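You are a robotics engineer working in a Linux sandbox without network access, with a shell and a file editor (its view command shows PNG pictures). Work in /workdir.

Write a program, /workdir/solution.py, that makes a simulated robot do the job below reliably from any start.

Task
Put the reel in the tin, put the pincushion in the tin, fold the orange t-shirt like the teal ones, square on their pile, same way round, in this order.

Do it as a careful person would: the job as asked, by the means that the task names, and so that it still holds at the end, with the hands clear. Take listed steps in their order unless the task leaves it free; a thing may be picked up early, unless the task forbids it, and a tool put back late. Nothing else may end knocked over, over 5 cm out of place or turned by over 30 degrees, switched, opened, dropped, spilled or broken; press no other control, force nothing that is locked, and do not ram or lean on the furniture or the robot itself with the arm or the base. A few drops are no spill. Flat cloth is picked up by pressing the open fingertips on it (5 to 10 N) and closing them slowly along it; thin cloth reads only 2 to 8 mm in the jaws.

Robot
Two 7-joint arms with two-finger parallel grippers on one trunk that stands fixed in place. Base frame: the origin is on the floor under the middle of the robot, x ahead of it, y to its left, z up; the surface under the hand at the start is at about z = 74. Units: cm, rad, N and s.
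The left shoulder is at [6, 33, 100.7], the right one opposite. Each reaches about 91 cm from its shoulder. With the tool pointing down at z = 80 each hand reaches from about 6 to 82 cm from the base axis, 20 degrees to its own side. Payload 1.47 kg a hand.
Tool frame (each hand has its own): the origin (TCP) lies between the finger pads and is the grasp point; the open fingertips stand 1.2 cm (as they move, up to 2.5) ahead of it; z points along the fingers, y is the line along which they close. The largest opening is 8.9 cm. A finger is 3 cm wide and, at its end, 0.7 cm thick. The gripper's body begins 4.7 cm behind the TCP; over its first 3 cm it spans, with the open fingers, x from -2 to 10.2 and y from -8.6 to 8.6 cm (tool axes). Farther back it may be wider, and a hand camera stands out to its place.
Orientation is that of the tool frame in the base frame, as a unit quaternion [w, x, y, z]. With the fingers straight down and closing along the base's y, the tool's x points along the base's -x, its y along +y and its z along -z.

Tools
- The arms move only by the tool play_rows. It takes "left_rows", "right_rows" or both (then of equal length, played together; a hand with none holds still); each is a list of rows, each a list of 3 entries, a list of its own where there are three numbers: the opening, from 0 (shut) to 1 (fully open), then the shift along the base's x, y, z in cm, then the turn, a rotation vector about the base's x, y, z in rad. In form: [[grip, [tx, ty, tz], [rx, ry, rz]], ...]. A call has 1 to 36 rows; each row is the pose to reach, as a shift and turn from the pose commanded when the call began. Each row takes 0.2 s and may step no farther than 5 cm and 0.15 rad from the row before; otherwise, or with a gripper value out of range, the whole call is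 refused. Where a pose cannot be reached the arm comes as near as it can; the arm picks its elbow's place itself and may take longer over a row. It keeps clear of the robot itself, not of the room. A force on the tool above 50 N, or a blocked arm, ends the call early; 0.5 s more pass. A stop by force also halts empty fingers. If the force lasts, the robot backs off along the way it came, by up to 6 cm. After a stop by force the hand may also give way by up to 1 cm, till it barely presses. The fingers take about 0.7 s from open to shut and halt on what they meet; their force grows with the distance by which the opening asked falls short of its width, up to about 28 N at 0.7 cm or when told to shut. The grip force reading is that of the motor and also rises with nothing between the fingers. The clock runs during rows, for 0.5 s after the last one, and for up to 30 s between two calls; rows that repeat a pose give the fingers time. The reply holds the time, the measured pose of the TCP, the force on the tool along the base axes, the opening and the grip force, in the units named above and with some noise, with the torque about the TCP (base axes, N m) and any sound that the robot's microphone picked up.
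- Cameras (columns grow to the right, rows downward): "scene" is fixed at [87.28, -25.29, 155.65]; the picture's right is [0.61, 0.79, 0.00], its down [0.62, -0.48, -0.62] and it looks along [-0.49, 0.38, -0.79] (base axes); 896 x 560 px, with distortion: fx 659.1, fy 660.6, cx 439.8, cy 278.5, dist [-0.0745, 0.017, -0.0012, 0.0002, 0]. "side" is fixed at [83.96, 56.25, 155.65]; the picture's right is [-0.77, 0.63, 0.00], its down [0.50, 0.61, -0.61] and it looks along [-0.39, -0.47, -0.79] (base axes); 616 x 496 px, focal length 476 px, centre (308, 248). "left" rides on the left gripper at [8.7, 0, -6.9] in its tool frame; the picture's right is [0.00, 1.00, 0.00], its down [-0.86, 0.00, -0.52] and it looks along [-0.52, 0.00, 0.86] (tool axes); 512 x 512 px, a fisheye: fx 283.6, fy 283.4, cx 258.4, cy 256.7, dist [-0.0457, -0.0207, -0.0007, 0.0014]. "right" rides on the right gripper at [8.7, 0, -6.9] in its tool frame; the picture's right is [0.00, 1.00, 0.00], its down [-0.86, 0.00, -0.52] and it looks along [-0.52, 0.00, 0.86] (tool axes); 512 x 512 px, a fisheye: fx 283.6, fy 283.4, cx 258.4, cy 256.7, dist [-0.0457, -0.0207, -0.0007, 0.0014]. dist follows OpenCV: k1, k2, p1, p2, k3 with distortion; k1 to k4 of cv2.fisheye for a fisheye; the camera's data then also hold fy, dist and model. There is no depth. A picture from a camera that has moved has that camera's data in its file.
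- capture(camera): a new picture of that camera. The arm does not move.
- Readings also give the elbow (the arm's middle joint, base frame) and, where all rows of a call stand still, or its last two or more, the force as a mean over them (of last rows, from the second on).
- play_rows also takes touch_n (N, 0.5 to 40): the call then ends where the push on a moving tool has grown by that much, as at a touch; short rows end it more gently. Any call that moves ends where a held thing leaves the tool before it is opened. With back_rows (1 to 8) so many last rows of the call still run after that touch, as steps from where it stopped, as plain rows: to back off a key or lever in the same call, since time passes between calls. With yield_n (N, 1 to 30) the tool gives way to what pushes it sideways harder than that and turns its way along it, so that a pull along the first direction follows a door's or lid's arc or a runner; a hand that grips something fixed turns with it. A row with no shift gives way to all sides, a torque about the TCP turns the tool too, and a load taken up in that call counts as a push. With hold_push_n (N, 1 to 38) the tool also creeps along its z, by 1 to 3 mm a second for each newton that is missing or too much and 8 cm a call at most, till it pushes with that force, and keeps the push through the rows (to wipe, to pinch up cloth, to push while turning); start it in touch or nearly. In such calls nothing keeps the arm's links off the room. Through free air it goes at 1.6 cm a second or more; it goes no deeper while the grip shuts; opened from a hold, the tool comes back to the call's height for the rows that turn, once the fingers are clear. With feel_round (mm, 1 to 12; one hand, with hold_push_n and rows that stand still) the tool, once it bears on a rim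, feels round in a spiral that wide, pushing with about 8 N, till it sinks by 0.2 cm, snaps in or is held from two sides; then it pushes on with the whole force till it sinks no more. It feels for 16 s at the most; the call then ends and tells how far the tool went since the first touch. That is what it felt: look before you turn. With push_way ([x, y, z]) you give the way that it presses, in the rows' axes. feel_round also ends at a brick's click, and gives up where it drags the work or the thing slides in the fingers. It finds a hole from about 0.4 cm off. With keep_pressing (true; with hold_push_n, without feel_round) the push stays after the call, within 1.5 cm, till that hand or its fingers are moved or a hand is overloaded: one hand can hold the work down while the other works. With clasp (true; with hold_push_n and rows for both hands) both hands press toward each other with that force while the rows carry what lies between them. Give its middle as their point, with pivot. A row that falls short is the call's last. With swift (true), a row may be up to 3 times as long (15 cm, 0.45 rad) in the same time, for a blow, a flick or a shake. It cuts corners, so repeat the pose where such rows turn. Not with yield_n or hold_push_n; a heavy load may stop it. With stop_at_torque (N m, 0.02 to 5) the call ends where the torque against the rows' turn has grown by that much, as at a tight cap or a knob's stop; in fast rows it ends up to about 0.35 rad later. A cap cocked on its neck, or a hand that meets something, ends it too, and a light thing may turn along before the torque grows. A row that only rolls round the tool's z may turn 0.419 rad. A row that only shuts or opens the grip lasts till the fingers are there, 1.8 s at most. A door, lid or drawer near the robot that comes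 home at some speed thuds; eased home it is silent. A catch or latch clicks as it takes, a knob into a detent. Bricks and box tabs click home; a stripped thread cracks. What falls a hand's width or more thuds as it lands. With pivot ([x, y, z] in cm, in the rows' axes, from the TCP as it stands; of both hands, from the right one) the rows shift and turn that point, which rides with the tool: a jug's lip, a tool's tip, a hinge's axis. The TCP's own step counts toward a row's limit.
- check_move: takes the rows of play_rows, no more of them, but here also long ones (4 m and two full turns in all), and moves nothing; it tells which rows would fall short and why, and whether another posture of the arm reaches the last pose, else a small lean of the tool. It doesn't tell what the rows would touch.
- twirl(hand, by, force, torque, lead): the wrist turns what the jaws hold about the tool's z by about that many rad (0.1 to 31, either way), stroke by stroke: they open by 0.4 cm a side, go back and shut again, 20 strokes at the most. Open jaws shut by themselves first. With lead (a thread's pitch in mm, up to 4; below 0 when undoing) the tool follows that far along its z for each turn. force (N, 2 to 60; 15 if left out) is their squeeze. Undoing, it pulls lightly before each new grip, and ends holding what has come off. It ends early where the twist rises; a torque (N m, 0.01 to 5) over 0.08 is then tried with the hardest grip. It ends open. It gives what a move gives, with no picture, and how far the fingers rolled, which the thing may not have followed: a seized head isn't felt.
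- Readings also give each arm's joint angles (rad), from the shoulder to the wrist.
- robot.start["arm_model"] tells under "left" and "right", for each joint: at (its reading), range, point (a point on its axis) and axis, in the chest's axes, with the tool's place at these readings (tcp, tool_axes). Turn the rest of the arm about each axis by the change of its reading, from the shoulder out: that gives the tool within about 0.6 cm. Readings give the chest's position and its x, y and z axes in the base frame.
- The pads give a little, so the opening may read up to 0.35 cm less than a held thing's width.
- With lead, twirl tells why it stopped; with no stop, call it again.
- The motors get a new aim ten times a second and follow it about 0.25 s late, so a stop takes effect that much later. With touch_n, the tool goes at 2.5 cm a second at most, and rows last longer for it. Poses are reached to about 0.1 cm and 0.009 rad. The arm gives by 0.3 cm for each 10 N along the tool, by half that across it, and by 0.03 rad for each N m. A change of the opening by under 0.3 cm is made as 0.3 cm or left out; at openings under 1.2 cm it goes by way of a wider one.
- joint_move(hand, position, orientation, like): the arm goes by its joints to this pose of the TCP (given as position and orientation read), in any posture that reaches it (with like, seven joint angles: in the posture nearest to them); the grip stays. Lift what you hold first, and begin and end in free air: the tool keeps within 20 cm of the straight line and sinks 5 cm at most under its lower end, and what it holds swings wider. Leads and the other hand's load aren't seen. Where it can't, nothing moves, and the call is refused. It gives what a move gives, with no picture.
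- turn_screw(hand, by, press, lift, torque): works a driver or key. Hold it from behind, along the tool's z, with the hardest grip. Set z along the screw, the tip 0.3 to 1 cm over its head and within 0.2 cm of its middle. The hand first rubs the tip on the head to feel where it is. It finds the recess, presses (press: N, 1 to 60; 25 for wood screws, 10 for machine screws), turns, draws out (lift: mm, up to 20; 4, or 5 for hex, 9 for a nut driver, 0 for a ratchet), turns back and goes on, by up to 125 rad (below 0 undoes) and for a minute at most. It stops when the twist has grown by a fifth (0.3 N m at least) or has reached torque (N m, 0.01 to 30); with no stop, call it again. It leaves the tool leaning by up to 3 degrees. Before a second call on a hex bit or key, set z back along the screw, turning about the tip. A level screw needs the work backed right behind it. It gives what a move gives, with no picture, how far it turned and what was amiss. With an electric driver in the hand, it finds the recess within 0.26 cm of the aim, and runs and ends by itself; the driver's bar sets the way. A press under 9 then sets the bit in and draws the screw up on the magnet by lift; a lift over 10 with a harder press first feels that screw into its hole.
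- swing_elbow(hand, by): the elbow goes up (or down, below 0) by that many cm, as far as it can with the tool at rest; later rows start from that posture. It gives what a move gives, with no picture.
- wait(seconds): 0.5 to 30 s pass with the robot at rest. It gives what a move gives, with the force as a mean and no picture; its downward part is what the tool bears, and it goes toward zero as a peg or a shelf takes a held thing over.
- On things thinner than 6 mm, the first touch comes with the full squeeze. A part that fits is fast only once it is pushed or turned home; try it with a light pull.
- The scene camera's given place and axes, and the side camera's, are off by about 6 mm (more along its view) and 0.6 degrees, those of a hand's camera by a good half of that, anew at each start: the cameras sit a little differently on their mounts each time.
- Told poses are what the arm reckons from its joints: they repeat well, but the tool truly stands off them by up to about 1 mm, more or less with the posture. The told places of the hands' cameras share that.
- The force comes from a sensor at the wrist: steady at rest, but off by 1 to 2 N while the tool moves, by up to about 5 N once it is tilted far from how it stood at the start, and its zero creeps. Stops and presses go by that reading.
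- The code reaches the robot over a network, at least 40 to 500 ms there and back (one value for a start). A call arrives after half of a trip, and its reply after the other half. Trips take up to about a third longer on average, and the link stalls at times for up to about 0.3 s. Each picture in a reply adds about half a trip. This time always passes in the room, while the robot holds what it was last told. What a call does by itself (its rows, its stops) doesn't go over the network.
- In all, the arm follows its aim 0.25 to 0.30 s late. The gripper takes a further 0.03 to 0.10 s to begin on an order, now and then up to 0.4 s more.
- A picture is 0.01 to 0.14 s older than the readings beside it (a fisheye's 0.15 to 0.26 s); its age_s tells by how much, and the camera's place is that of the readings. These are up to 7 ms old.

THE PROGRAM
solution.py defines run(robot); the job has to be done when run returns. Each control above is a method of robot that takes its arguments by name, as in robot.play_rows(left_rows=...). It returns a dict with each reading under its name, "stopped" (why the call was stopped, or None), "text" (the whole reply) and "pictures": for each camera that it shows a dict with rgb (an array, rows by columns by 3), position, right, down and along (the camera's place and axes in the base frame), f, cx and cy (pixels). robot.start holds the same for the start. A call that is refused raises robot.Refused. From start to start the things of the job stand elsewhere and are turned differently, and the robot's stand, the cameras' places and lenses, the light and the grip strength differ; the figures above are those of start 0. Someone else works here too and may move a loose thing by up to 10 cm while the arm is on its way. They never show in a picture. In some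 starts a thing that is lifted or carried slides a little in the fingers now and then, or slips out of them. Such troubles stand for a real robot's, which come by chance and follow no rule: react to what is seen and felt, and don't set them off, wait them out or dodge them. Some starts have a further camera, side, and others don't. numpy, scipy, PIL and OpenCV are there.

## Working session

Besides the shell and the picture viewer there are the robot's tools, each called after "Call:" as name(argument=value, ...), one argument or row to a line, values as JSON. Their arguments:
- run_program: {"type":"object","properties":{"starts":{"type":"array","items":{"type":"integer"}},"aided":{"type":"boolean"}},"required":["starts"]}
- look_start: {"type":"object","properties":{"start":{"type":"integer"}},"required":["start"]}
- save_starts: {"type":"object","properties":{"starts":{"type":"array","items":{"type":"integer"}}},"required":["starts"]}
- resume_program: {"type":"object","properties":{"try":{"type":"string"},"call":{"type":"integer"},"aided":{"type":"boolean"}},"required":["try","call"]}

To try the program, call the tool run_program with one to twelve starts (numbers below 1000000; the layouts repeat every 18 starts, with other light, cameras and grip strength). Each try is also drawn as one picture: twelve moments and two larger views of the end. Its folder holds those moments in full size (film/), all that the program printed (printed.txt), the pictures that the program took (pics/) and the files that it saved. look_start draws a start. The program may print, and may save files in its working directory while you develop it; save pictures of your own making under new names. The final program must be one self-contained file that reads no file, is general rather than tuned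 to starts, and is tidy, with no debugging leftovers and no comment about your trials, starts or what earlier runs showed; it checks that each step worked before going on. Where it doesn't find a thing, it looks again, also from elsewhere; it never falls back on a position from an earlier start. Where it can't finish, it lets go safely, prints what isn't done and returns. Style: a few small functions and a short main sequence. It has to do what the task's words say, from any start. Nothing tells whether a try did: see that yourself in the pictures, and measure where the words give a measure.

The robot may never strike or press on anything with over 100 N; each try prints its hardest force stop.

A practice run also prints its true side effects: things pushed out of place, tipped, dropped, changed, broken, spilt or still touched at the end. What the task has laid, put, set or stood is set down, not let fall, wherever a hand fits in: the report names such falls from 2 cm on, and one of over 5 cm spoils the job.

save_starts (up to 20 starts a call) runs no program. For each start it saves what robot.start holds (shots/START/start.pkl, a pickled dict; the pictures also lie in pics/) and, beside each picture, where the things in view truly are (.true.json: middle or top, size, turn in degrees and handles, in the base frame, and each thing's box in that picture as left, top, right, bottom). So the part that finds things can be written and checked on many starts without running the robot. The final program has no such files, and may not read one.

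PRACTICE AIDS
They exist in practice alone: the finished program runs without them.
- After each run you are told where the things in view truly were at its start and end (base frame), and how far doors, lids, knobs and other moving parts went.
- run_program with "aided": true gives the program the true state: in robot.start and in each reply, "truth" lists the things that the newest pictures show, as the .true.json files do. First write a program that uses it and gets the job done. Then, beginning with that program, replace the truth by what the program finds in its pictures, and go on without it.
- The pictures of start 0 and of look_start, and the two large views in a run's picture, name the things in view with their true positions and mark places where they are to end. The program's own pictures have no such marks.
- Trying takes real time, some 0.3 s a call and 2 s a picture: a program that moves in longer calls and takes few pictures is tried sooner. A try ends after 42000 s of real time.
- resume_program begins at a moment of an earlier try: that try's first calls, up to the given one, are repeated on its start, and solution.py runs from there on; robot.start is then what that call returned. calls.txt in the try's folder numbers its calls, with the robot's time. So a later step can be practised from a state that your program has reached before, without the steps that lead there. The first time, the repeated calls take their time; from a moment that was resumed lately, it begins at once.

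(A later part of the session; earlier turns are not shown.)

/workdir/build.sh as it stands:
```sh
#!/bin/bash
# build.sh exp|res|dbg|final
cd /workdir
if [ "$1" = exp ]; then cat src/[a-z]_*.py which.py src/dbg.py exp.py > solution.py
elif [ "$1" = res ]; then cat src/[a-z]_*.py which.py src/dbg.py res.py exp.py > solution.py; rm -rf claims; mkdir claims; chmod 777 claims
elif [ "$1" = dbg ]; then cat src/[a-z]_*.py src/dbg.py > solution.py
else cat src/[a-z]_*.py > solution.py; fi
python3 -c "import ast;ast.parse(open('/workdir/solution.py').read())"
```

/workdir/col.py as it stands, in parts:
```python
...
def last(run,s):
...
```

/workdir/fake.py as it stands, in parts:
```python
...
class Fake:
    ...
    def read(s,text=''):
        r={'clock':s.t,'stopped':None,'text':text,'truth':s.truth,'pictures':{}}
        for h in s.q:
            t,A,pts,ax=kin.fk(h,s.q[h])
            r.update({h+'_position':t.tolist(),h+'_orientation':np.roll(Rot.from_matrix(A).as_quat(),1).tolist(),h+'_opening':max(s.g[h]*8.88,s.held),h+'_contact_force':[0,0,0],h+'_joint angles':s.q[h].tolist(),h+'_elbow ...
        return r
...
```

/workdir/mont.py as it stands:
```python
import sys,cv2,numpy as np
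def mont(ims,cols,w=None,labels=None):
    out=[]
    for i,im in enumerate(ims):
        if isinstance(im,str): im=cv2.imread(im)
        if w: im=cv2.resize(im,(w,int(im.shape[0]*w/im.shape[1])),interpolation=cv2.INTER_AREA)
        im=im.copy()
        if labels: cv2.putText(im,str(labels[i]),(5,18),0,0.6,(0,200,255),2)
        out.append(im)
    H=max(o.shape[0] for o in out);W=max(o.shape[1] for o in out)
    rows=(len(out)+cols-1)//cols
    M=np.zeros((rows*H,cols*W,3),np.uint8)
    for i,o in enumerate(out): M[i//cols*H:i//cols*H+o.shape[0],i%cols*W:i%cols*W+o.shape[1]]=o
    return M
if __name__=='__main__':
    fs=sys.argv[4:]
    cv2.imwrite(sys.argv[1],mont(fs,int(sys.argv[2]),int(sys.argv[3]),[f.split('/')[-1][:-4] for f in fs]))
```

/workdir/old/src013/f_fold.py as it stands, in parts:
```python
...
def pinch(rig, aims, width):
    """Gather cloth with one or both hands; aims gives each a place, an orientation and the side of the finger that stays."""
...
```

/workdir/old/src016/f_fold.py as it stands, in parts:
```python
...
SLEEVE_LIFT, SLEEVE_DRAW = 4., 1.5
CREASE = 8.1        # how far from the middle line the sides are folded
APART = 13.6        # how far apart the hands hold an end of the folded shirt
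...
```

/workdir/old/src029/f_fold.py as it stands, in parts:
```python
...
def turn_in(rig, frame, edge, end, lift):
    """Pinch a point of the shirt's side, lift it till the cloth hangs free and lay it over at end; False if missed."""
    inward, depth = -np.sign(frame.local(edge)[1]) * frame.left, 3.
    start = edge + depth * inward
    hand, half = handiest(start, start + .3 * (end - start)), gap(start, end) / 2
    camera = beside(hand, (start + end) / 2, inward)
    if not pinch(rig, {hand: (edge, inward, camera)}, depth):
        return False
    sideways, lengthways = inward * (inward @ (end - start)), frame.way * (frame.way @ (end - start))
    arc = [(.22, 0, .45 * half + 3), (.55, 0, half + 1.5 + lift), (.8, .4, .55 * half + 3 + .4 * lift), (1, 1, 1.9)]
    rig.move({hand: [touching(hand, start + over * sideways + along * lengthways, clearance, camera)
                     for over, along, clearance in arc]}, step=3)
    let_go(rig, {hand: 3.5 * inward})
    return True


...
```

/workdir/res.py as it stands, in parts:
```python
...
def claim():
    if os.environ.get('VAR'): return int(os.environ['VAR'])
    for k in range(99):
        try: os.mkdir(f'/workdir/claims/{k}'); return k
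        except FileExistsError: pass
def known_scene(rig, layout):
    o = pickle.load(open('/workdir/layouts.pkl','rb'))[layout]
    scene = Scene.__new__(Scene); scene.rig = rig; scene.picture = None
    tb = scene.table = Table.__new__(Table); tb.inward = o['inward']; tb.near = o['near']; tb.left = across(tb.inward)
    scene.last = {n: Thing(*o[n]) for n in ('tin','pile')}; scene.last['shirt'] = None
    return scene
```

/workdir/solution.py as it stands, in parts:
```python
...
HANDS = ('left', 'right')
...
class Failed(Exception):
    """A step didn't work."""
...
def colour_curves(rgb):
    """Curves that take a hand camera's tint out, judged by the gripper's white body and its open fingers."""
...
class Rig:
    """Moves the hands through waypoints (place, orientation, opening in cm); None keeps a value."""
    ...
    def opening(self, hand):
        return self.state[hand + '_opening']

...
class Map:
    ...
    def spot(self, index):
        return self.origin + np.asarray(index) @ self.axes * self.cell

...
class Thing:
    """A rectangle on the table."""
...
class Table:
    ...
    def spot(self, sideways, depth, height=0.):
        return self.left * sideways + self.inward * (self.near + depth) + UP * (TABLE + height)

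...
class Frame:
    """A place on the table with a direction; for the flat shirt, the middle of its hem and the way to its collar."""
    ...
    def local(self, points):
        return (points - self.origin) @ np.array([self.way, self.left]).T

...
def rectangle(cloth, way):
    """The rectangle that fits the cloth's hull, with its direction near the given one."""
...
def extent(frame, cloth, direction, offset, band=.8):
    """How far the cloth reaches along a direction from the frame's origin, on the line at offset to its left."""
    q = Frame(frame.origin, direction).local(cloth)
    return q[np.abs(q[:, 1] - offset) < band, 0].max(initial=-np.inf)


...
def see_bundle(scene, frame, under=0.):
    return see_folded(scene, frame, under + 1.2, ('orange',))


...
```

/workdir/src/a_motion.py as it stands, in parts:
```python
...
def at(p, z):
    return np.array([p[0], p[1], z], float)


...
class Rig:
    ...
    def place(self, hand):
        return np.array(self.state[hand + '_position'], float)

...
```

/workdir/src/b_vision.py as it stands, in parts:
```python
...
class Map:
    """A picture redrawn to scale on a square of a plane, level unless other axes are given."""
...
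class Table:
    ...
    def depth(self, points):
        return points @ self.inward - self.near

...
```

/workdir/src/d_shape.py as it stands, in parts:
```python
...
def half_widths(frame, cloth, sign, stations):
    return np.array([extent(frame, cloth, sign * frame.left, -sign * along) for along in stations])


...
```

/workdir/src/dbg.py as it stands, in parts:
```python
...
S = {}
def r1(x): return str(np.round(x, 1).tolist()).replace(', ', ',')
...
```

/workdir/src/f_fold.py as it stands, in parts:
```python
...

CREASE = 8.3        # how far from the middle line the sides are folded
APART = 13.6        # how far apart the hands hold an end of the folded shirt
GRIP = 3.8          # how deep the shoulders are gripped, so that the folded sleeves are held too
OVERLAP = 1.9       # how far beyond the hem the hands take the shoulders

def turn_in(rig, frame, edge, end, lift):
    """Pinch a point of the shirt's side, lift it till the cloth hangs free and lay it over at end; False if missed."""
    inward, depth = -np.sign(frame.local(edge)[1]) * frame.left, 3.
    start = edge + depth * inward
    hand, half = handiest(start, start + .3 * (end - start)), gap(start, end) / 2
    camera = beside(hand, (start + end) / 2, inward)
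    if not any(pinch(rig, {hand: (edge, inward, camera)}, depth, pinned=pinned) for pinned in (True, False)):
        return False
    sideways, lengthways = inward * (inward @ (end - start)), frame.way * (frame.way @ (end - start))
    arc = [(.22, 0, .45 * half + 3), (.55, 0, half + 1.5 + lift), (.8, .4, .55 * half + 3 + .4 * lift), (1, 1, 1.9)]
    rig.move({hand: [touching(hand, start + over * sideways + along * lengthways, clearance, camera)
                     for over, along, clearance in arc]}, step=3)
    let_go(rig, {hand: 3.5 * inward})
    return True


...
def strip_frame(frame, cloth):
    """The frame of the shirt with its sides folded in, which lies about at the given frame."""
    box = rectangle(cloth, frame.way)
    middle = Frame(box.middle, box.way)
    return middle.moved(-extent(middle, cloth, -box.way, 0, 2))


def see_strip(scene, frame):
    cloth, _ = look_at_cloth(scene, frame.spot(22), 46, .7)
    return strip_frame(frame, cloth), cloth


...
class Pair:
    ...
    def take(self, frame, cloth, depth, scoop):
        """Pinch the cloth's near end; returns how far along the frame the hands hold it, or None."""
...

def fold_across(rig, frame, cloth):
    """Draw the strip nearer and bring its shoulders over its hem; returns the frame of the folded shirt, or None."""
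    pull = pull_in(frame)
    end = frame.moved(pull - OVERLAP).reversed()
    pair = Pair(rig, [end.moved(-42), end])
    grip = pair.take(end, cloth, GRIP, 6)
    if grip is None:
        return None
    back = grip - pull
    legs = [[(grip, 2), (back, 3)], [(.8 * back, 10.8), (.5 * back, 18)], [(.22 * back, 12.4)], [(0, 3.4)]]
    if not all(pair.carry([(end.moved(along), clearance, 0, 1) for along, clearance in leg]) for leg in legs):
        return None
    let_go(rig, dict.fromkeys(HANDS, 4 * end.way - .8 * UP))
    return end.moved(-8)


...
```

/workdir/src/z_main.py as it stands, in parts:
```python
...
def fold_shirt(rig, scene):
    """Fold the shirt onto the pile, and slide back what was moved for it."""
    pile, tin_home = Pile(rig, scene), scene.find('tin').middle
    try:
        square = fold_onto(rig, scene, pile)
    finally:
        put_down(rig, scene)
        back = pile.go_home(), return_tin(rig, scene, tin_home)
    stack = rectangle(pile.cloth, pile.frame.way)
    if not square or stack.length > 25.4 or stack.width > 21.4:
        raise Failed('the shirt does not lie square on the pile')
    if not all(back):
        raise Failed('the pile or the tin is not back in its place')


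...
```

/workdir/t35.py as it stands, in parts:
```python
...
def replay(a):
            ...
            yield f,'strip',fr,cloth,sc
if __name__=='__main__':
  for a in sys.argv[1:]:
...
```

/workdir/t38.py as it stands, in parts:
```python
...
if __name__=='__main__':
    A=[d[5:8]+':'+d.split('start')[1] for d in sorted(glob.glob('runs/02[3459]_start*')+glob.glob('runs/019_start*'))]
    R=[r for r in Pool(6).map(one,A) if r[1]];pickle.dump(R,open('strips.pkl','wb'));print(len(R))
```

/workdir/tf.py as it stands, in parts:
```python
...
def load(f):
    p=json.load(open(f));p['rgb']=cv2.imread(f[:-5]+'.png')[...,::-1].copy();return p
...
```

```bash
cd /workdir && python3 - <<'E'
s=open('src/f_fold.py').read()
s=s.replace("CREASE = 8.3 ","CREASE = 8.1 ")
s=s.replace("GRIP = 3.8          # how deep the shoulders are gripped, so that the folded sleeves are held too\n","")
old='''def fold_across(rig, frame, cloth):'''
new='''def shoulder_depth(frame, cloth):
    """How deep the shoulders are gripped to hold the folded sleeves too, whose edges slope away from the strip's corners."""
    def to_sleeve(sign):
        q = frame.local(cloth) * (1, sign)
        along, side = q[np.argmax(q @ (.35, 1))]
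        return extent(frame, cloth, frame.way, sign * APART / 2) - along + .47 * (side - APART / 2)

    return np.clip(max(to_sleeve(1), to_sleeve(-1)) + .7, 3.8, 5.2)


def fold_across(rig, frame, cloth):'''
s=s.replace(old,new).replace("pair.take(end, cloth, GRIP, 6)","pair.take(end, cloth, shoulder_depth(frame, cloth), 6)")
open('src/f_fold.py','w').write(s)
s=open('src/z_main.py').read()
old='''    stack = rectangle(pile.cloth, pile.frame.way)
    if not square or stack.length > 25.4 or stack.width > 21.4:
        raise Failed('the shirt does not lie square on the pile')
'''
new='''    if not square or any(np.ptp(pile.frame.local(pile.cloth), axis=0) > (25.4, 21.6)):
        raise Failed('the shirt does not lie neat and square on the pile')
'''
assert old in s
open('src/z_main.py','w').write(s.replace(old,new))
k=0
for l in open('runs/029_start239/calls.txt'):
    if 'capture' in l:
        k+=1
        if 138<=int(l.split()[0])+k<=163: print(l.strip(),int(l.split()[0])+k)
E
grep -n GRIP src/*.py
cat > exp.py <<'E'

DEPTHS = [None, 3.8, None, 3.8]
def run(robot):
    global shoulder_depth
    k = claim()
    rig = Rig.__new__(Rig); rig.robot = robot; rig.state = dict(robot.start); rig.jaws = {h: rig.opening(h) for h in HANDS}
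    rig.curves = {h: colour_curves(cv2.imread(f'/workdir/runs/029_start239/pics/000_{h}.png')[..., ::-1]) for h in HANDS}
    scene = known_scene(rig, 5); S['rig'] = rig; S['scene'] = scene; scene.last['tin'] = Thing(np.array([0, 0, 77.]), np.array([0, 1., 0]), 1, 1)
    frame = Frame(*[r for a, r in pickle.load(open('/workdir/strips.pkl', 'rb')) if a == '029:239'][0][:2])
    frame, cloth = see_strip(scene, frame)
    if DEPTHS[k % 4]: shoulder_depth = lambda *a: DEPTHS[k % 4]
    print('depth', r1(shoulder_depth(frame, cloth)))
    bundle = fold_across(rig, frame, cloth)
    bundle, cloth = see_bundle(scene, bundle)
    print('bbox', r1(np.ptp(bundle.local(cloth), axis=0)))
E
./build.sh res && cat > /tmp/dexp.py <<'E'
import sys,os,pickle,numpy as np
sys.path.insert(0,'/workdir');os.makedirs('/tmp/dexp',exist_ok=True);os.chdir('/tmp/dexp')
from fake import Fake
os.environ['VAR']='0'
G={};exec(compile(open('/workdir/solution.py').read(),'s','exec'),G);R=Fake(5)
fr=G['Frame'](*[r for a, r in pickle.load(open('/workdir/strips.pkl', 'rb')) if a == '029:239'][0][:2])
R.paint=lambda:[([fr.spot(a,b)+[0,0,.7] for a,b in((0,8),(20,9),(39,9.5),(43,6),(43,-6),(39,-9.5),(20,-9),(0,-8))],(200,100,40))]
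G['run'](R)
E
python3 /tmp/dexp.py; ls claims
```

```text
112 218.8 s capture 142
121 232.2 s capture 152
131 259.0 s capture 163
depth 5.2
bbox [43.0,19.3]
```

Call:
resume_program(
  try="029_start239",
  call=120,
)

```text
start 239: the program ran to its end; ended at 260 s after 12 calls; force stops 0; side effects: none; picture: runs/033_start239/film.png
truly, at the start (base frame, cm): reel middle [56.3, 12.7, 75.5], turned 171.0 degrees; mending tin top [69.9, 34.1, 74.4], turned -158.0 degrees; pincushion middle [60.6, -5.0, 75.6], turned 107.0 degrees; orange t-shirt middle [75.4, 12.3, 76.6], its own corners (two of the hem, then the upper outer ends) [[77.3, 12.4, 74.1], [71.9, 16.3, 74.1], [68.4, 18.8, 74.5], [84.4, 8.2, 74.1]], the middle of its top edge [70.8, 22.9, 74.1], 24% lying open; tin middle [69.9, 34.1, 75.7], turned -158.0 degrees
truly, at the end (base frame, cm): reel middle [71.5, 42.6, 75.9], turned -159.0 degrees; mending tin top [70.4, 45.2, 74.4], turned -159.0 degrees; pincushion middle [69.6, 48.7, 76.0], turned 75.0 degrees; orange t-shirt middle [68.5, 10.0, 75.5], its own corners (two of the hem, then the upper outer ends) [[75.4, 12.8, 74.9], [72.9, 7.5, 75.4], [60.1, -3.5, 74.7], [76.0, 8.4, 75.0]], the middle of its top edge [81.7, 7.7, 74.2], 34% lying open
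depth 5.2
bbox [25.6,24.8]
```

```bash
cd /workdir; grep '^M' runs/033_start239/log.txt | cut -c1-170; cat > t40.py <<'E'
from tf import *
ims=[];labs=[]
for r in sys.argv[1:]:
  for f in sorted(glob.glob(f'runs/{r}_start239/c*t.json')):
    p=load(f);ims.append(cv2.convertScaleAbs(Map(p,np.array([68,10,75.]),24,.15,rows=(-1,0,0),columns=(0,-1,0)).rgb[...,::-1].copy(),alpha=1.15));labs.append(r)
fs=sorted(glob.glob(f'runs/{r}_start239/film/*.png'))
for f in fs[-8:]:
    im=cv2.imread(f);h,w=im.shape[:2];ims.append(cv2.resize(im[h-int(h*.8):,w//2-int(h*.4):w//2+int(h*.4)],(321,321)));labs.append(f.split('/')[-1][:-4])
cv2.imwrite('view/a.png',mont(ims,4,None,labs))
E
python3 t40.py 033
```

```text
M strip t234 (s10.7 d50.0 a180) [7.9,8.7,9.2,9.1,9.8] [8.5,9.3,9.2,8.5,9.0] L [43.8,42.4,42.3] 
M grip True [0.52, 0.36]
M  leg True [0.48, 0.32]
M  leg True [0.48, 0.32]
M  leg True [0.48, 0.32]
M  leg True [0.48, 0.32]
M across 22.0 (s10.9 d21.9 a-0)
M see t260 orange 1.2 (s9.9 d23.8 a-1) [23.3,21.9] ends [11.8,13.8] [12.0,10.8,9.5] [12.8,11.4,9.5]  None
```

View /workdir/view/a.png

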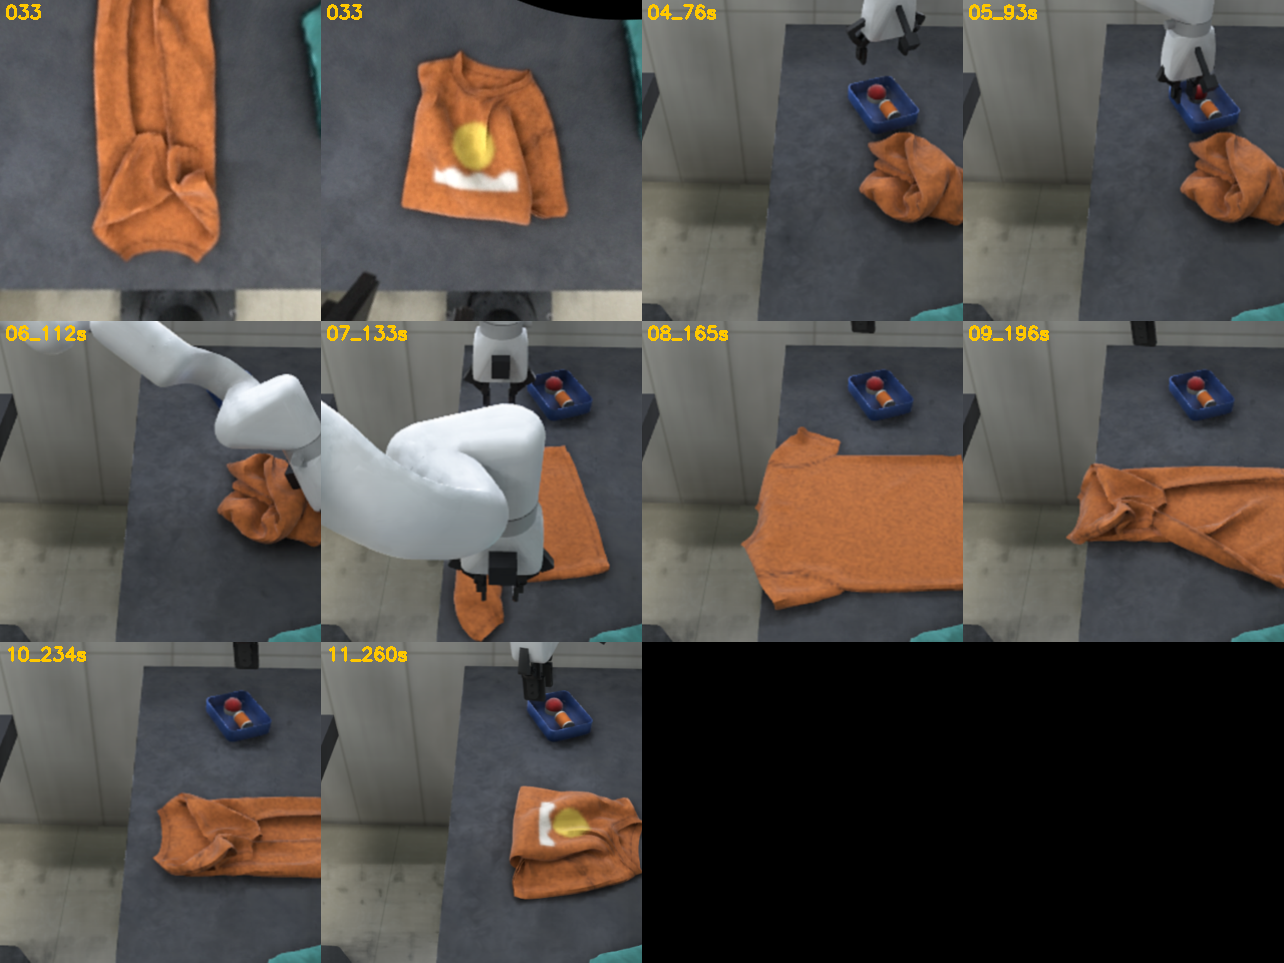

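```bash
cd /workdir && cat > t41.py <<'E'
"""flat shirt's right sleeve with the pinch point, beside the collar end of the strip"""
from t35 import *
from multiprocessing import Pool
def one(a):
    flat=last=None
    for f,kind,fr,cloth,sc in replay(a):
        if kind=='flat': flat=(fr,cloth,sc)
        else:
            b=rectangle(cloth,fr.way)
            if b.length>37 and b.width<25: last=(strip_frame(fr,cloth),cloth,sc.picture)
            elif last and b.length<30: break
    fr,cloth,sc=flat;st=np.arange(25,37,.5);w=half_widths(fr,cloth,1,st);k=np.argmax(w-.3*np.abs(st-30))
    v=Map(sc.picture,at(fr.spot(34,12),74.5),14,.132,rows=fr.way,columns=fr.left);im=cv2.convertScaleAbs(v.rgb[...,::-1].copy(),alpha=1.1)
    px=lambda q:tuple(((np.array(q)-v.origin)@v.axes.T/v.cell).astype(int)[::-1].tolist())
    cv2.line(im,px(fr.spot(st[k],w[k]-3)),px(fr.spot(st[k],w[k]+1.9)),(255,255,255),1)
    s,cloth,p=last;v=Map(p,at(s.spot(33),74.7),14,.132,rows=s.way,columns=s.left)
    return [im,cv2.convertScaleAbs(v.rgb[...,::-1].copy(),alpha=1.1)],[f'{a[4:]} {st[k]} {w[k]:.1f}','']
if __name__=='__main__':
    R=Pool(6).map(one,sys.argv[1:]);cv2.imwrite('view/a.png',mont(sum([r[0] for r in R],[]),6,None,sum([r[1] for r in R],[])))
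E
python3 t41.py 029:239 025:149 025:152 029:242 023:77 023:80 024:98 024:105 023:87 019:59 019:69 029:237 && echo ok
```

```text
ok
```

View /workdir/view/a.png

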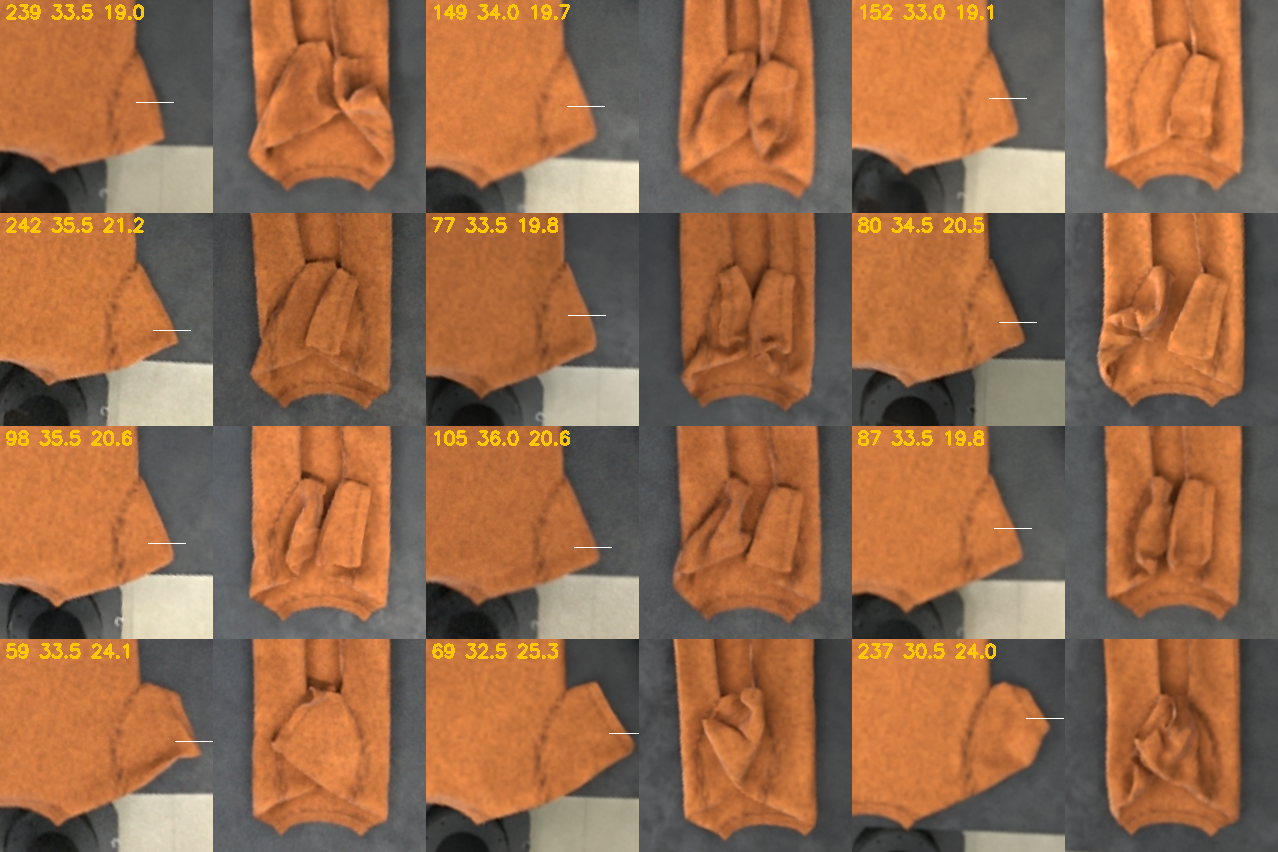

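```bash
cd /workdir && cp old/src029/f_fold.py src/f_fold.py && python3 - <<'E'
s=open('src/f_fold.py').read()
s=s.replace("CREASE = 8.3 ","CREASE = 8.1 ")
old="    if not pinch(rig, {hand: (edge, inward, camera)}, depth):\n"
assert old in s
s=s.replace(old,"    if not any(pinch(rig, {hand: (edge, inward, camera)}, depth, pinned=pinned) for pinned in (True, False)):\n")
open('src/f_fold.py','w').write(s)
E
cat > t42.py <<'E'
from t35 import *
from multiprocessing import Pool
def one(a):
    flat=None
    try:
      for f,kind,fr,cloth,sc in replay(a):
        if kind=='flat': flat=(fr.origin,fr.way,cloth,sc.table.depth(fr.spot(36)))
        elif flat: break
    except Failed: pass
    return a,flat
if __name__=='__main__':
    A=[d[5:8]+':'+d.split('start')[1] for d in sorted(glob.glob('runs/02[3459]_start*')+glob.glob('runs/019_start*'))]
    R=[r for r in Pool(6).map(one,A) if r[1]];pickle.dump(R,open('flats2.pkl','wb'));print(len(R))
E
timeout 500 python3 t42.py; cat > t43.py <<'E'
from tf import *
out=[]
for a,(o,w,cloth,d) in pickle.load(open('flats2.pkl','rb')):
    fr=Frame(o,w)
    for sign in(1,-1):
        st=np.arange(25,37,.5);ws=half_widths(fr,cloth,sign,st);k=np.argmax(ws-.3*np.abs(st-30))
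        s2=np.arange(25,36.1,.5);w2=half_widths(fr,cloth,sign,s2);j=np.argmax(w2-float(sys.argv[1])*np.abs(s2-30))
        if abs(st[k]-s2[j])>.6: out.append(f'{a[4:]}L{int(a[4:])%18}{"RL"[sign<0]} {st[k]}/{ws[k]:.1f}>{s2[j]}/{w2[j]:.1f} d{d:.0f}')
print(len(out),' | '.join(out))
E
python3 t43.py .2; python3 t43.py .15
```

```text
58
32 56L2R 30.0/19.6>32.5/20.3 d24 | 57L3R 34.0/20.3>35.5/20.6 d5 | 59L5L 30.5/23.2>32.5/23.6 d5 | 61L7L 32.0/23.6>33.0/23.8 d10 | 64L10R 34.0/19.4>35.5/19.7 d3 | 64L10L 30.5/23.1>31.5/23.3 d3 | 67L13L 31.5/24.4>32.5/24.6 d10 | 74L2R 30.0/20.9>32.5/21.6 d25 | 77L5R 33.5/19.8>35.0/20.2 d4 | 79L7L 30.0/23.6>32.0/24.1 d10 | 80L8L 30.0/18.8>31.0/19.1 d4 | 82L10R 32.0/19.0>34.5/19.7 d4 | 82L10L 31.0/23.4>32.0/23.6 d4 | 86L14L 31.5/24.1>32.5/24.3 d9 | 87L15R 33.5/19.8>35.5/20.3 d5 | 87L15L 30.5/19.2>31.5/19.4 d5 | 89L17L 31.0/23.5>32.0/23.8 d10 | 101L11L 30.0/21.1>29.0/21.3 d27 | 105L15R 32.5/27.3>33.5/27.5 d36 | 110L2L 31.5/18.0>35.0/18.8 d23 | 83L11L 30.0/21.0>29.0/21.2 d28 | 94L4R 31.0/25.2>32.0/25.5 d-7 | 98L8L 30.5/18.9>32.5/19.3 d4 | 149L5R 34.0/19.7>36.0/20.2 d5 | 152L8R 33.0/19.1>35.0/19.6 d3 | 154L10R 31.0/22.3>34.5/23.1 d4 | 237L3L 30.5/18.8>33.5/19.6 d10 | 240L6R 31.0/23.7>33.0/24.3 d10 | 241L7L 30.5/23.2>32.0/23.7 d10 | 242L8L 30.0/23.2>32.0/23.7 d4 | 244L10L 30.0/23.6>31.5/24.0 d5 | 245L11L 32.0/19.0>35.5/19.8 d27
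34 56L2R 30.0/19.6>32.5/20.3 d24 | 57L3R 34.0/20.3>35.5/20.6 d5 | 59L5L 30.5/23.2>32.5/23.6 d5 | 61L7L 32.0/23.6>33.0/23.8 d10 | 64L10R 34.0/19.4>35.5/19.7 d3 | 64L10L 30.5/23.1>31.5/23.3 d3 | 67L13L 31.5/24.4>32.5/24.6 d10 | 74L2R 30.0/20.9>32.5/21.6 d25 | 77L5R 33.5/19.8>35.0/20.2 d4 | 79L7L 30.0/23.6>32.0/24.1 d10 | 80L8R 34.5/20.5>35.5/20.7 d4 | 80L8L 30.0/18.8>31.0/19.1 d4 | 82L10R 32.0/19.0>35.5/19.9 d4 | 82L10L 31.0/23.4>32.0/23.6 d4 | 86L14L 31.5/24.1>32.5/24.3 d9 | 87L15R 33.5/19.8>35.5/20.3 d5 | 87L15L 30.5/19.2>31.5/19.4 d5 | 89L17L 31.0/23.5>32.0/23.8 d10 | 101L11L 30.0/21.1>29.0/21.3 d27 | 105L15R 32.5/27.3>33.5/27.5 d36 | 110L2L 31.5/18.0>35.0/18.8 d23 | 83L11L 30.0/21.0>29.0/21.2 d28 | 94L4R 31.0/25.2>32.0/25.5 d-7 | 98L8L 30.5/18.9>32.5/19.3 d4 | 149L5R 34.0/19.7>36.0/20.2 d5 | 152L8R 33.0/19.1>36.0/19.8 d3 | 154L10R 31.0/22.3>34.5/23.1 d4 | 237L3L 30.5/18.8>33.5/19.6 d10 | 239L5R 33.5/19.0>35.5/19.3 d4 | 240L6R 31.0/23.7>33.0/24.3 d10 | 241L7L 30.5/23.2>32.0/23.7 d10 | 242L8L 30.0/23.2>32.0/23.7 d4 | 244L10L 30.0/23.6>31.5/24.0 d5 | 245L11L 32.0/19.0>35.5/19.8 d27
```

```bash
cd /workdir && cat build.sh && ls src old && cat src/f_fold.py
```

```text
#!/bin/bash
# build.sh exp|res|dbg|final
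cd /workdir
if [ "$1" = exp ]; then cat src/[a-z]_*.py which.py src/dbg.py exp.py > solution.py
elif [ "$1" = res ]; then cat src/[a-z]_*.py which.py src/dbg.py res.py exp.py > solution.py; rm -rf claims; mkdir claims; chmod 777 claims
elif [ "$1" = dbg ]; then cat src/[a-z]_*.py src/dbg.py > solution.py
else cat src/[a-z]_*.py > solution.py; fi
python3 -c "import ast;ast.parse(open('/workdir/solution.py').read())"
old:
d_air007.py
dbg025.py
dbg026.py
e_air008.py
e_fold007.py
exp007.py
exp007b.py
exp008.py
exp009.py
exp012.py
exp013.py
exp015.py
final025.py
final029.py
src013
src014
src016
src017
src018
src019
src024
src025
src025pre
src029

src:
a_motion.py
b_vision.py
c_tin.py
d_shape.py
dbg.py
e_air.py
f_fold.py
g_pile.py
z_main.py


# ---------------------------------------------------------------- folding

CREASE = 8.1        # how far from the middle line the sides are folded
APART = 13.6        # how far apart the hands hold an end of the folded shirt
GRIP = 3.8          # how deep the shoulders are gripped, so that the folded sleeves are held too
OVERLAP = 1.9       # how far beyond the hem the hands take the shoulders


def turn_in(rig, frame, edge, end, lift):
    """Pinch a point of the shirt's side, lift it till the cloth hangs free and lay it over at end; False if missed."""
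    inward, depth = -np.sign(frame.local(edge)[1]) * frame.left, 3.
    start = edge + depth * inward
    hand, half = handiest(start, start + .3 * (end - start)), gap(start, end) / 2
    camera = beside(hand, (start + end) / 2, inward)
    if not any(pinch(rig, {hand: (edge, inward, camera)}, depth, pinned=pinned) for pinned in (True, False)):
        return False
    sideways, lengthways = inward * (inward @ (end - start)), frame.way * (frame.way @ (end - start))
    arc = [(.22, 0, .45 * half + 3), (.55, 0, half + 1.5 + lift), (.8, .4, .55 * half + 3 + .4 * lift), (1, 1, 1.9)]
    rig.move({hand: [touching(hand, start + over * sideways + along * lengthways, clearance, camera)
                     for over, along, clearance in arc]}, step=3)
    let_go(rig, {hand: 3.5 * inward})
    return True


def finger_fits(scene, p):
    """Whether a fingertip can come down on the table at p."""
    return scene.table.depth(p) > 1.2 and all(scene.last[name].distance(p) > 3.2 for name in ('tin', 'pile'))


def fold_sleeve(rig, scene, frame, cloth, sign):
    """Turn one side of the shirt in by its sleeve."""
    stations = np.arange(25, 37, .5)
    widths = half_widths(frame, cloth, sign, stations)
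    best = np.argmax(widths - .3 * np.abs(stations - 30))
    along, width = stations[best], widths[best]
    while width > 17 and not finger_fits(scene, frame.spot(along, sign * (width + 2))):
        width -= .3
    return turn_in(rig, frame, frame.spot(along, sign * width), frame.spot(along, sign * (2 * CREASE - width + 4.3)), 0)


def fold_corner(rig, frame, cloth, sign):
    """Turn in a corner of the hem that has not followed its sleeve."""
    q = frame.local(cloth) * (1, sign)
    along = q[np.argmax(q[:, 1] - .35 * q[:, 0]), 0] + 2.2
    width = half_widths(frame, cloth, sign, [along])[0]
    end = frame.spot(min(along, 3 + max(q[:, 0].min(), 0)), sign * np.clip(16.5 - width, 2.6, 4.6))
    return turn_in(rig, frame, frame.spot(along, sign * width), end, 2)


def strip_frame(frame, cloth):
    """The frame of the shirt with its sides folded in, which lies about at the given frame."""
    box = rectangle(cloth, frame.way)
    middle = Frame(box.middle, box.way)
    return middle.moved(-extent(middle, cloth, -box.way, 0, 2))


def see_strip(scene, frame):
    cloth, _ = look_at_cloth(scene, frame.spot(22), 46, .7)
    return strip_frame(frame, cloth), cloth


def fold_sides(rig, scene, frame, cloth):
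    """Fold both sides in; returns the frame and the points of the strip."""
    folds = {-1: 0, 1: 0}
    for _ in range(9):
        sleeves = [sign for sign in folds if half_widths(frame, cloth, sign, range(24, 37)).max() > CREASE + 6]
        corners = [sign for sign in folds if half_widths(frame, cloth, sign, range(1, 10)).max() > 11.2 and folds[sign] < 2]
        if not sleeves and not corners:
            return strip_frame(frame, cloth), cloth
        for sign in sleeves or corners:
            if not (fold_sleeve(rig, scene, frame, cloth, sign) if sleeves else fold_corner(rig, frame, cloth, sign)):
                break
            folds[sign] += not sleeves
        cloth = see_strip(scene, frame)[1]
    raise Failed('the sides of the shirt are not folded in')


class Pair:
    """Both hands side by side on an end of the shirt, closing along it; the frames point away from the robot.

    A hand's camera is on its outer side if the wrist rolls so far. The wrists lean apart, the more if it doesn't.
    """

    def __init__(self, rig, frames):
        self.rig, self.sides, self.held = rig, {}, {}
        for hand in HANDS:
            roll = max(abs(angle(outward(hand, f.spot(0, SIDE[hand] * APART / 2)), SIDE[hand] * f.left)) for f in frames)
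            self.sides[hand] = SIDE[hand] if roll < 156 else -SIDE[hand]
        self.lean = .1 if self.sides == SIDE else .36

    def camera(self, hand, frame):
        return self.sides[hand] * (frame.left - self.lean * SIDE[hand] * UP)

    def take(self, frame, cloth, depth, scoop):
        """Pinch the cloth's near end; returns how far along the frame the hands hold it, or None."""
        side = APART / 2 - 3.5 * self.lean
        ends = {hand: -extent(frame, cloth, -frame.way, -SIDE[hand] * APART / 2) for hand in HANDS}
        middle = np.mean([*ends.values()])
        self.held = {hand: (end - middle, SIDE[hand] * (side - .2)) for hand, end in ends.items()}
        grips = {hand: (frame.spot(end, SIDE[hand] * side), frame.way, self.camera(hand, frame)) for hand, end in ends.items()}
        return middle + depth if pinch(self.rig, grips, depth, scoop) else None

    def carry(self, path, step=3.2):
        """Take what the hands hold through (frame, clearance, scoop, least rows); returns whether they kept it."""
        self.rig.move({hand: [(*touching(hand, frame.spot(*self.held[hand]), clearance, self.camera(hand, frame),
                                         -scoop * self.sides[hand], True), rows)
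                              for frame, clearance, scoop, rows in path] for hand in HANDS}, step=step)
        return has_cloth(self.rig, *HANDS)


def pull_in(frame):
    """How far the strip is drawn toward its collar, so that both hands reach beyond its hem."""
    pulls = np.arange(22, 5, -2)
    return float(np.interp(81, [stretch(frame, pull - OVERLAP - 3, APART) for pull in pulls], pulls))


def place_strip(rig, scene, frame, cloth):
    """Slide the strip to where its shoulders lie on the table and both hands can fold it."""
    def lacks(middle):
        strip = middle.moved(-21)
        pull = pull_in(strip)
        corners = np.array([strip.spot(along, side) for along in (0, 44) for side in (-9, 9)])
        return [5.3 - scene.table.depth(corners).min(),
                2 - space(middle.box(44, 20), scene.last['tin']),
                -7 - space(middle.moved(pull / 2 - 2).box(40 + pull, 20), scene.last['pile']),
                29 - min(gap(strip.spot(38 + pull, -SIDE[h] * APART / 2), SHOULDER[OTHER[h]]) for h in HANDS),
                stretch(strip, pull - OVERLAP - 3, APART) - 84,
                stretch(strip, 41, APART) - 80,
                stretch(strip, 39 + pull, APART) - 84]

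    for _ in range(3):
        goal = settle(frame.moved(21), lambda f: [*lacks(f), .3 * abs(frame.local(f.spot(-17))[1])])
        if max(lacks(frame.moved(21))) < 1.8 or goal.near(frame.moved(21), 1, 3):
            break
        along, side = frame.local(goal.spot(21)) - (42, 0)
        lead = 12 if along < -abs(side) else 32
        slide(rig, frame.moved(lead), goal.moved(lead - 21))
        frame, cloth = see_strip(scene, goal.moved(-21))
    return frame, cloth


def fold_across(rig, frame, cloth):
    """Draw the strip nearer and bring its shoulders over its hem; returns the frame of the folded shirt, or None."""
    pull = pull_in(frame)
    end = frame.moved(pull - OVERLAP).reversed()
    pair = Pair(rig, [end.moved(-42), end])
    grip = pair.take(end, cloth, GRIP, 6)
    if grip is None:
        return None
    back = grip - pull
    legs = [[(grip, 2), (back, 3)], [(.8 * back, 10.8), (.5 * back, 18)], [(.22 * back, 12.4)], [(0, 3.4)]]
    if not all(pair.carry([(end.moved(along), clearance, 0, 1) for along, clearance in leg]) for leg in legs):
        return None
    let_go(rig, dict.fromkeys(HANDS, 4 * end.way - .8 * UP))
    return end.moved(-8)


def fold(rig, scene, frame, cloth):
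    """Fold the flat shirt; returns the frame at the middle of the bundle, pointing to its collar."""
    frame, cloth = fold_sides(rig, scene, frame, cloth)
    for _ in range(4):
        box = rectangle(cloth, frame.way)
        if box.length < 37 or box.width > 25:
            raise Failed('the sides of the shirt did not stay folded in')
        frame, cloth = place_strip(rig, scene, frame, cloth)
        bundle = fold_across(rig, frame, cloth)
        if bundle:
            return bundle
        put_down(rig, scene)
        frame, cloth = see_strip(scene, frame)
    raise Failed('the shoulders of the shirt could not be gripped')
```

```bash
cd /workdir && for f in a_motion b_vision c_tin d_shape e_air f_fold g_pile z_main; do diff old/src029/$f.py src/$f.py; done
```

```text
9c9
< def pinch(rig, grips, depth, scoop=0):
---
> def pinch(rig, grips, depth, scoop=0, pinned=True):
12a13
>     If not pinned, both fingers start on the cloth and meet there, which also takes an edge beside a thick pleat.
18c19
<         starts[hand] = ends[hand] - inward * width / 2, turn
---
>         starts[hand] = ends[hand] - inward * width / 2 * pinned, turn
25c26
<         closing[hand] = [(at(p, z), None, None), (at(ends[hand], z), None, 0, 3)]
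---
>         closing[hand] = [(at(p, z), None, None), (at(ends[hand], z), None, 0, 3 if pinned else 6)]
5c5
< CREASE = 8.3        # how far from the middle line the sides are folded
---
> CREASE = 8.1        # how far from the middle line the sides are folded
17c17
<     if not pinch(rig, {hand: (edge, inward, camera)}, depth):
---
>     if not any(pinch(rig, {hand: (edge, inward, camera)}, depth, pinned=pinned) for pinned in (True, False)):
47,49c47,48
<     stack = rectangle(pile.cloth, pile.frame.way)
<     if not square or stack.length > 25.4 or stack.width > 21.4:
<         raise Failed('the shirt does not lie square on the pile')
---
>     if not square or any(np.ptp(pile.frame.local(pile.cloth), axis=0) > (25.4, 21.6)):
>         raise Failed('the shirt does not lie neat and square on the pile')
```

```bash
cd /workdir && python3 - <<'E'
p='src/f_fold.py'
s=open(p).read()
s=s.replace('''    """Turn one side of the shirt in by its sleeve."""
    stations = np.arange(25, 37, .5)
    widths = half_widths(frame, cloth, sign, stations)
    best = np.argmax(widths - .3 * np.abs(stations - 30))
''','''    """Turn one side of the shirt in by its sleeve; one that lies tucked in is taken nearer to its widest place."""
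    stations = np.arange(25, 36.1, .5)
    widths = half_widths(frame, cloth, sign, stations)
    best = np.argmax(widths - (.3 if widths.max() > 21.5 else .15) * np.abs(stations - 30))
''')
open(p,'w').write(s)
E
./build.sh dbg && for n in 0 2 4 7; do (D=$n timeout 500 python3 dry.py $n 2>&1 | tail -4 | cut -c1-200 | sed "s/^/$n: /") & done; wait
```

```text
0:   slide 4.9 (s-25 d21 a11) (s-37 d36 a28)
0:   t 194
0:     #99 play_ 15 ['carry:1397', '_split:1665']  ['!! left q3 0.1 q4 1.28 q5 0.2 q6 0.6 q7 2.7']
0:     #100 play_ 5 ['let_go:1040', 'lay_on_pile:1514']  ['!! left q3 0.1 q4 1.30 q5 0.1 q6 0.8 q7 2.7']
2:     #119 play_ 19 ['pinch:1019', 'take:1393']  ['!! arms 1 L5 R3 row16']
2:     #120 play_ 4 ['pinch:1021', 'take:1393']  ['!! arms 1 L5 R3 row0']
2:     #121 play_ 4 ['pinch:1026', 'take:1393']  ['!! arms 1 L5 R3 row2']
2:     #122 play_ 20 ['carry:1397', '_split:1665']  ['!! arms 1 L5 R3 row5']
4:     #119 play_ 18 ['pinch:1019', 'take:1393']  ['!! arms 1 L5 R3 row15']
4:     #120 play_ 4 ['pinch:1021', 'take:1393']  ['!! arms 1 L5 R3 row0']
4:     #121 play_ 4 ['pinch:1026', 'take:1393']  ['!! arms 1 L5 R3 row2']
4:     #122 play_ 20 ['carry:1397', '_split:1665']  ['!! arms 1 L5 R3 row1']
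7:   slide 4.9 (s-28 d17 a5) (s-17 d27 a-14)
7:   t 208
7:     #116 play_ 15 ['carry:1397', '_split:1665']  ['!! left q3 0.1 q4 1.31 q5 0.2 q6 0.6 q7 2.7']
7:     #117 play_ 5 ['let_go:1040', 'lay_on_pile:1514']  ['!! left q3 0.0 q4 1.33 q5 0.2 q6 0.8 q7 2.7']
```

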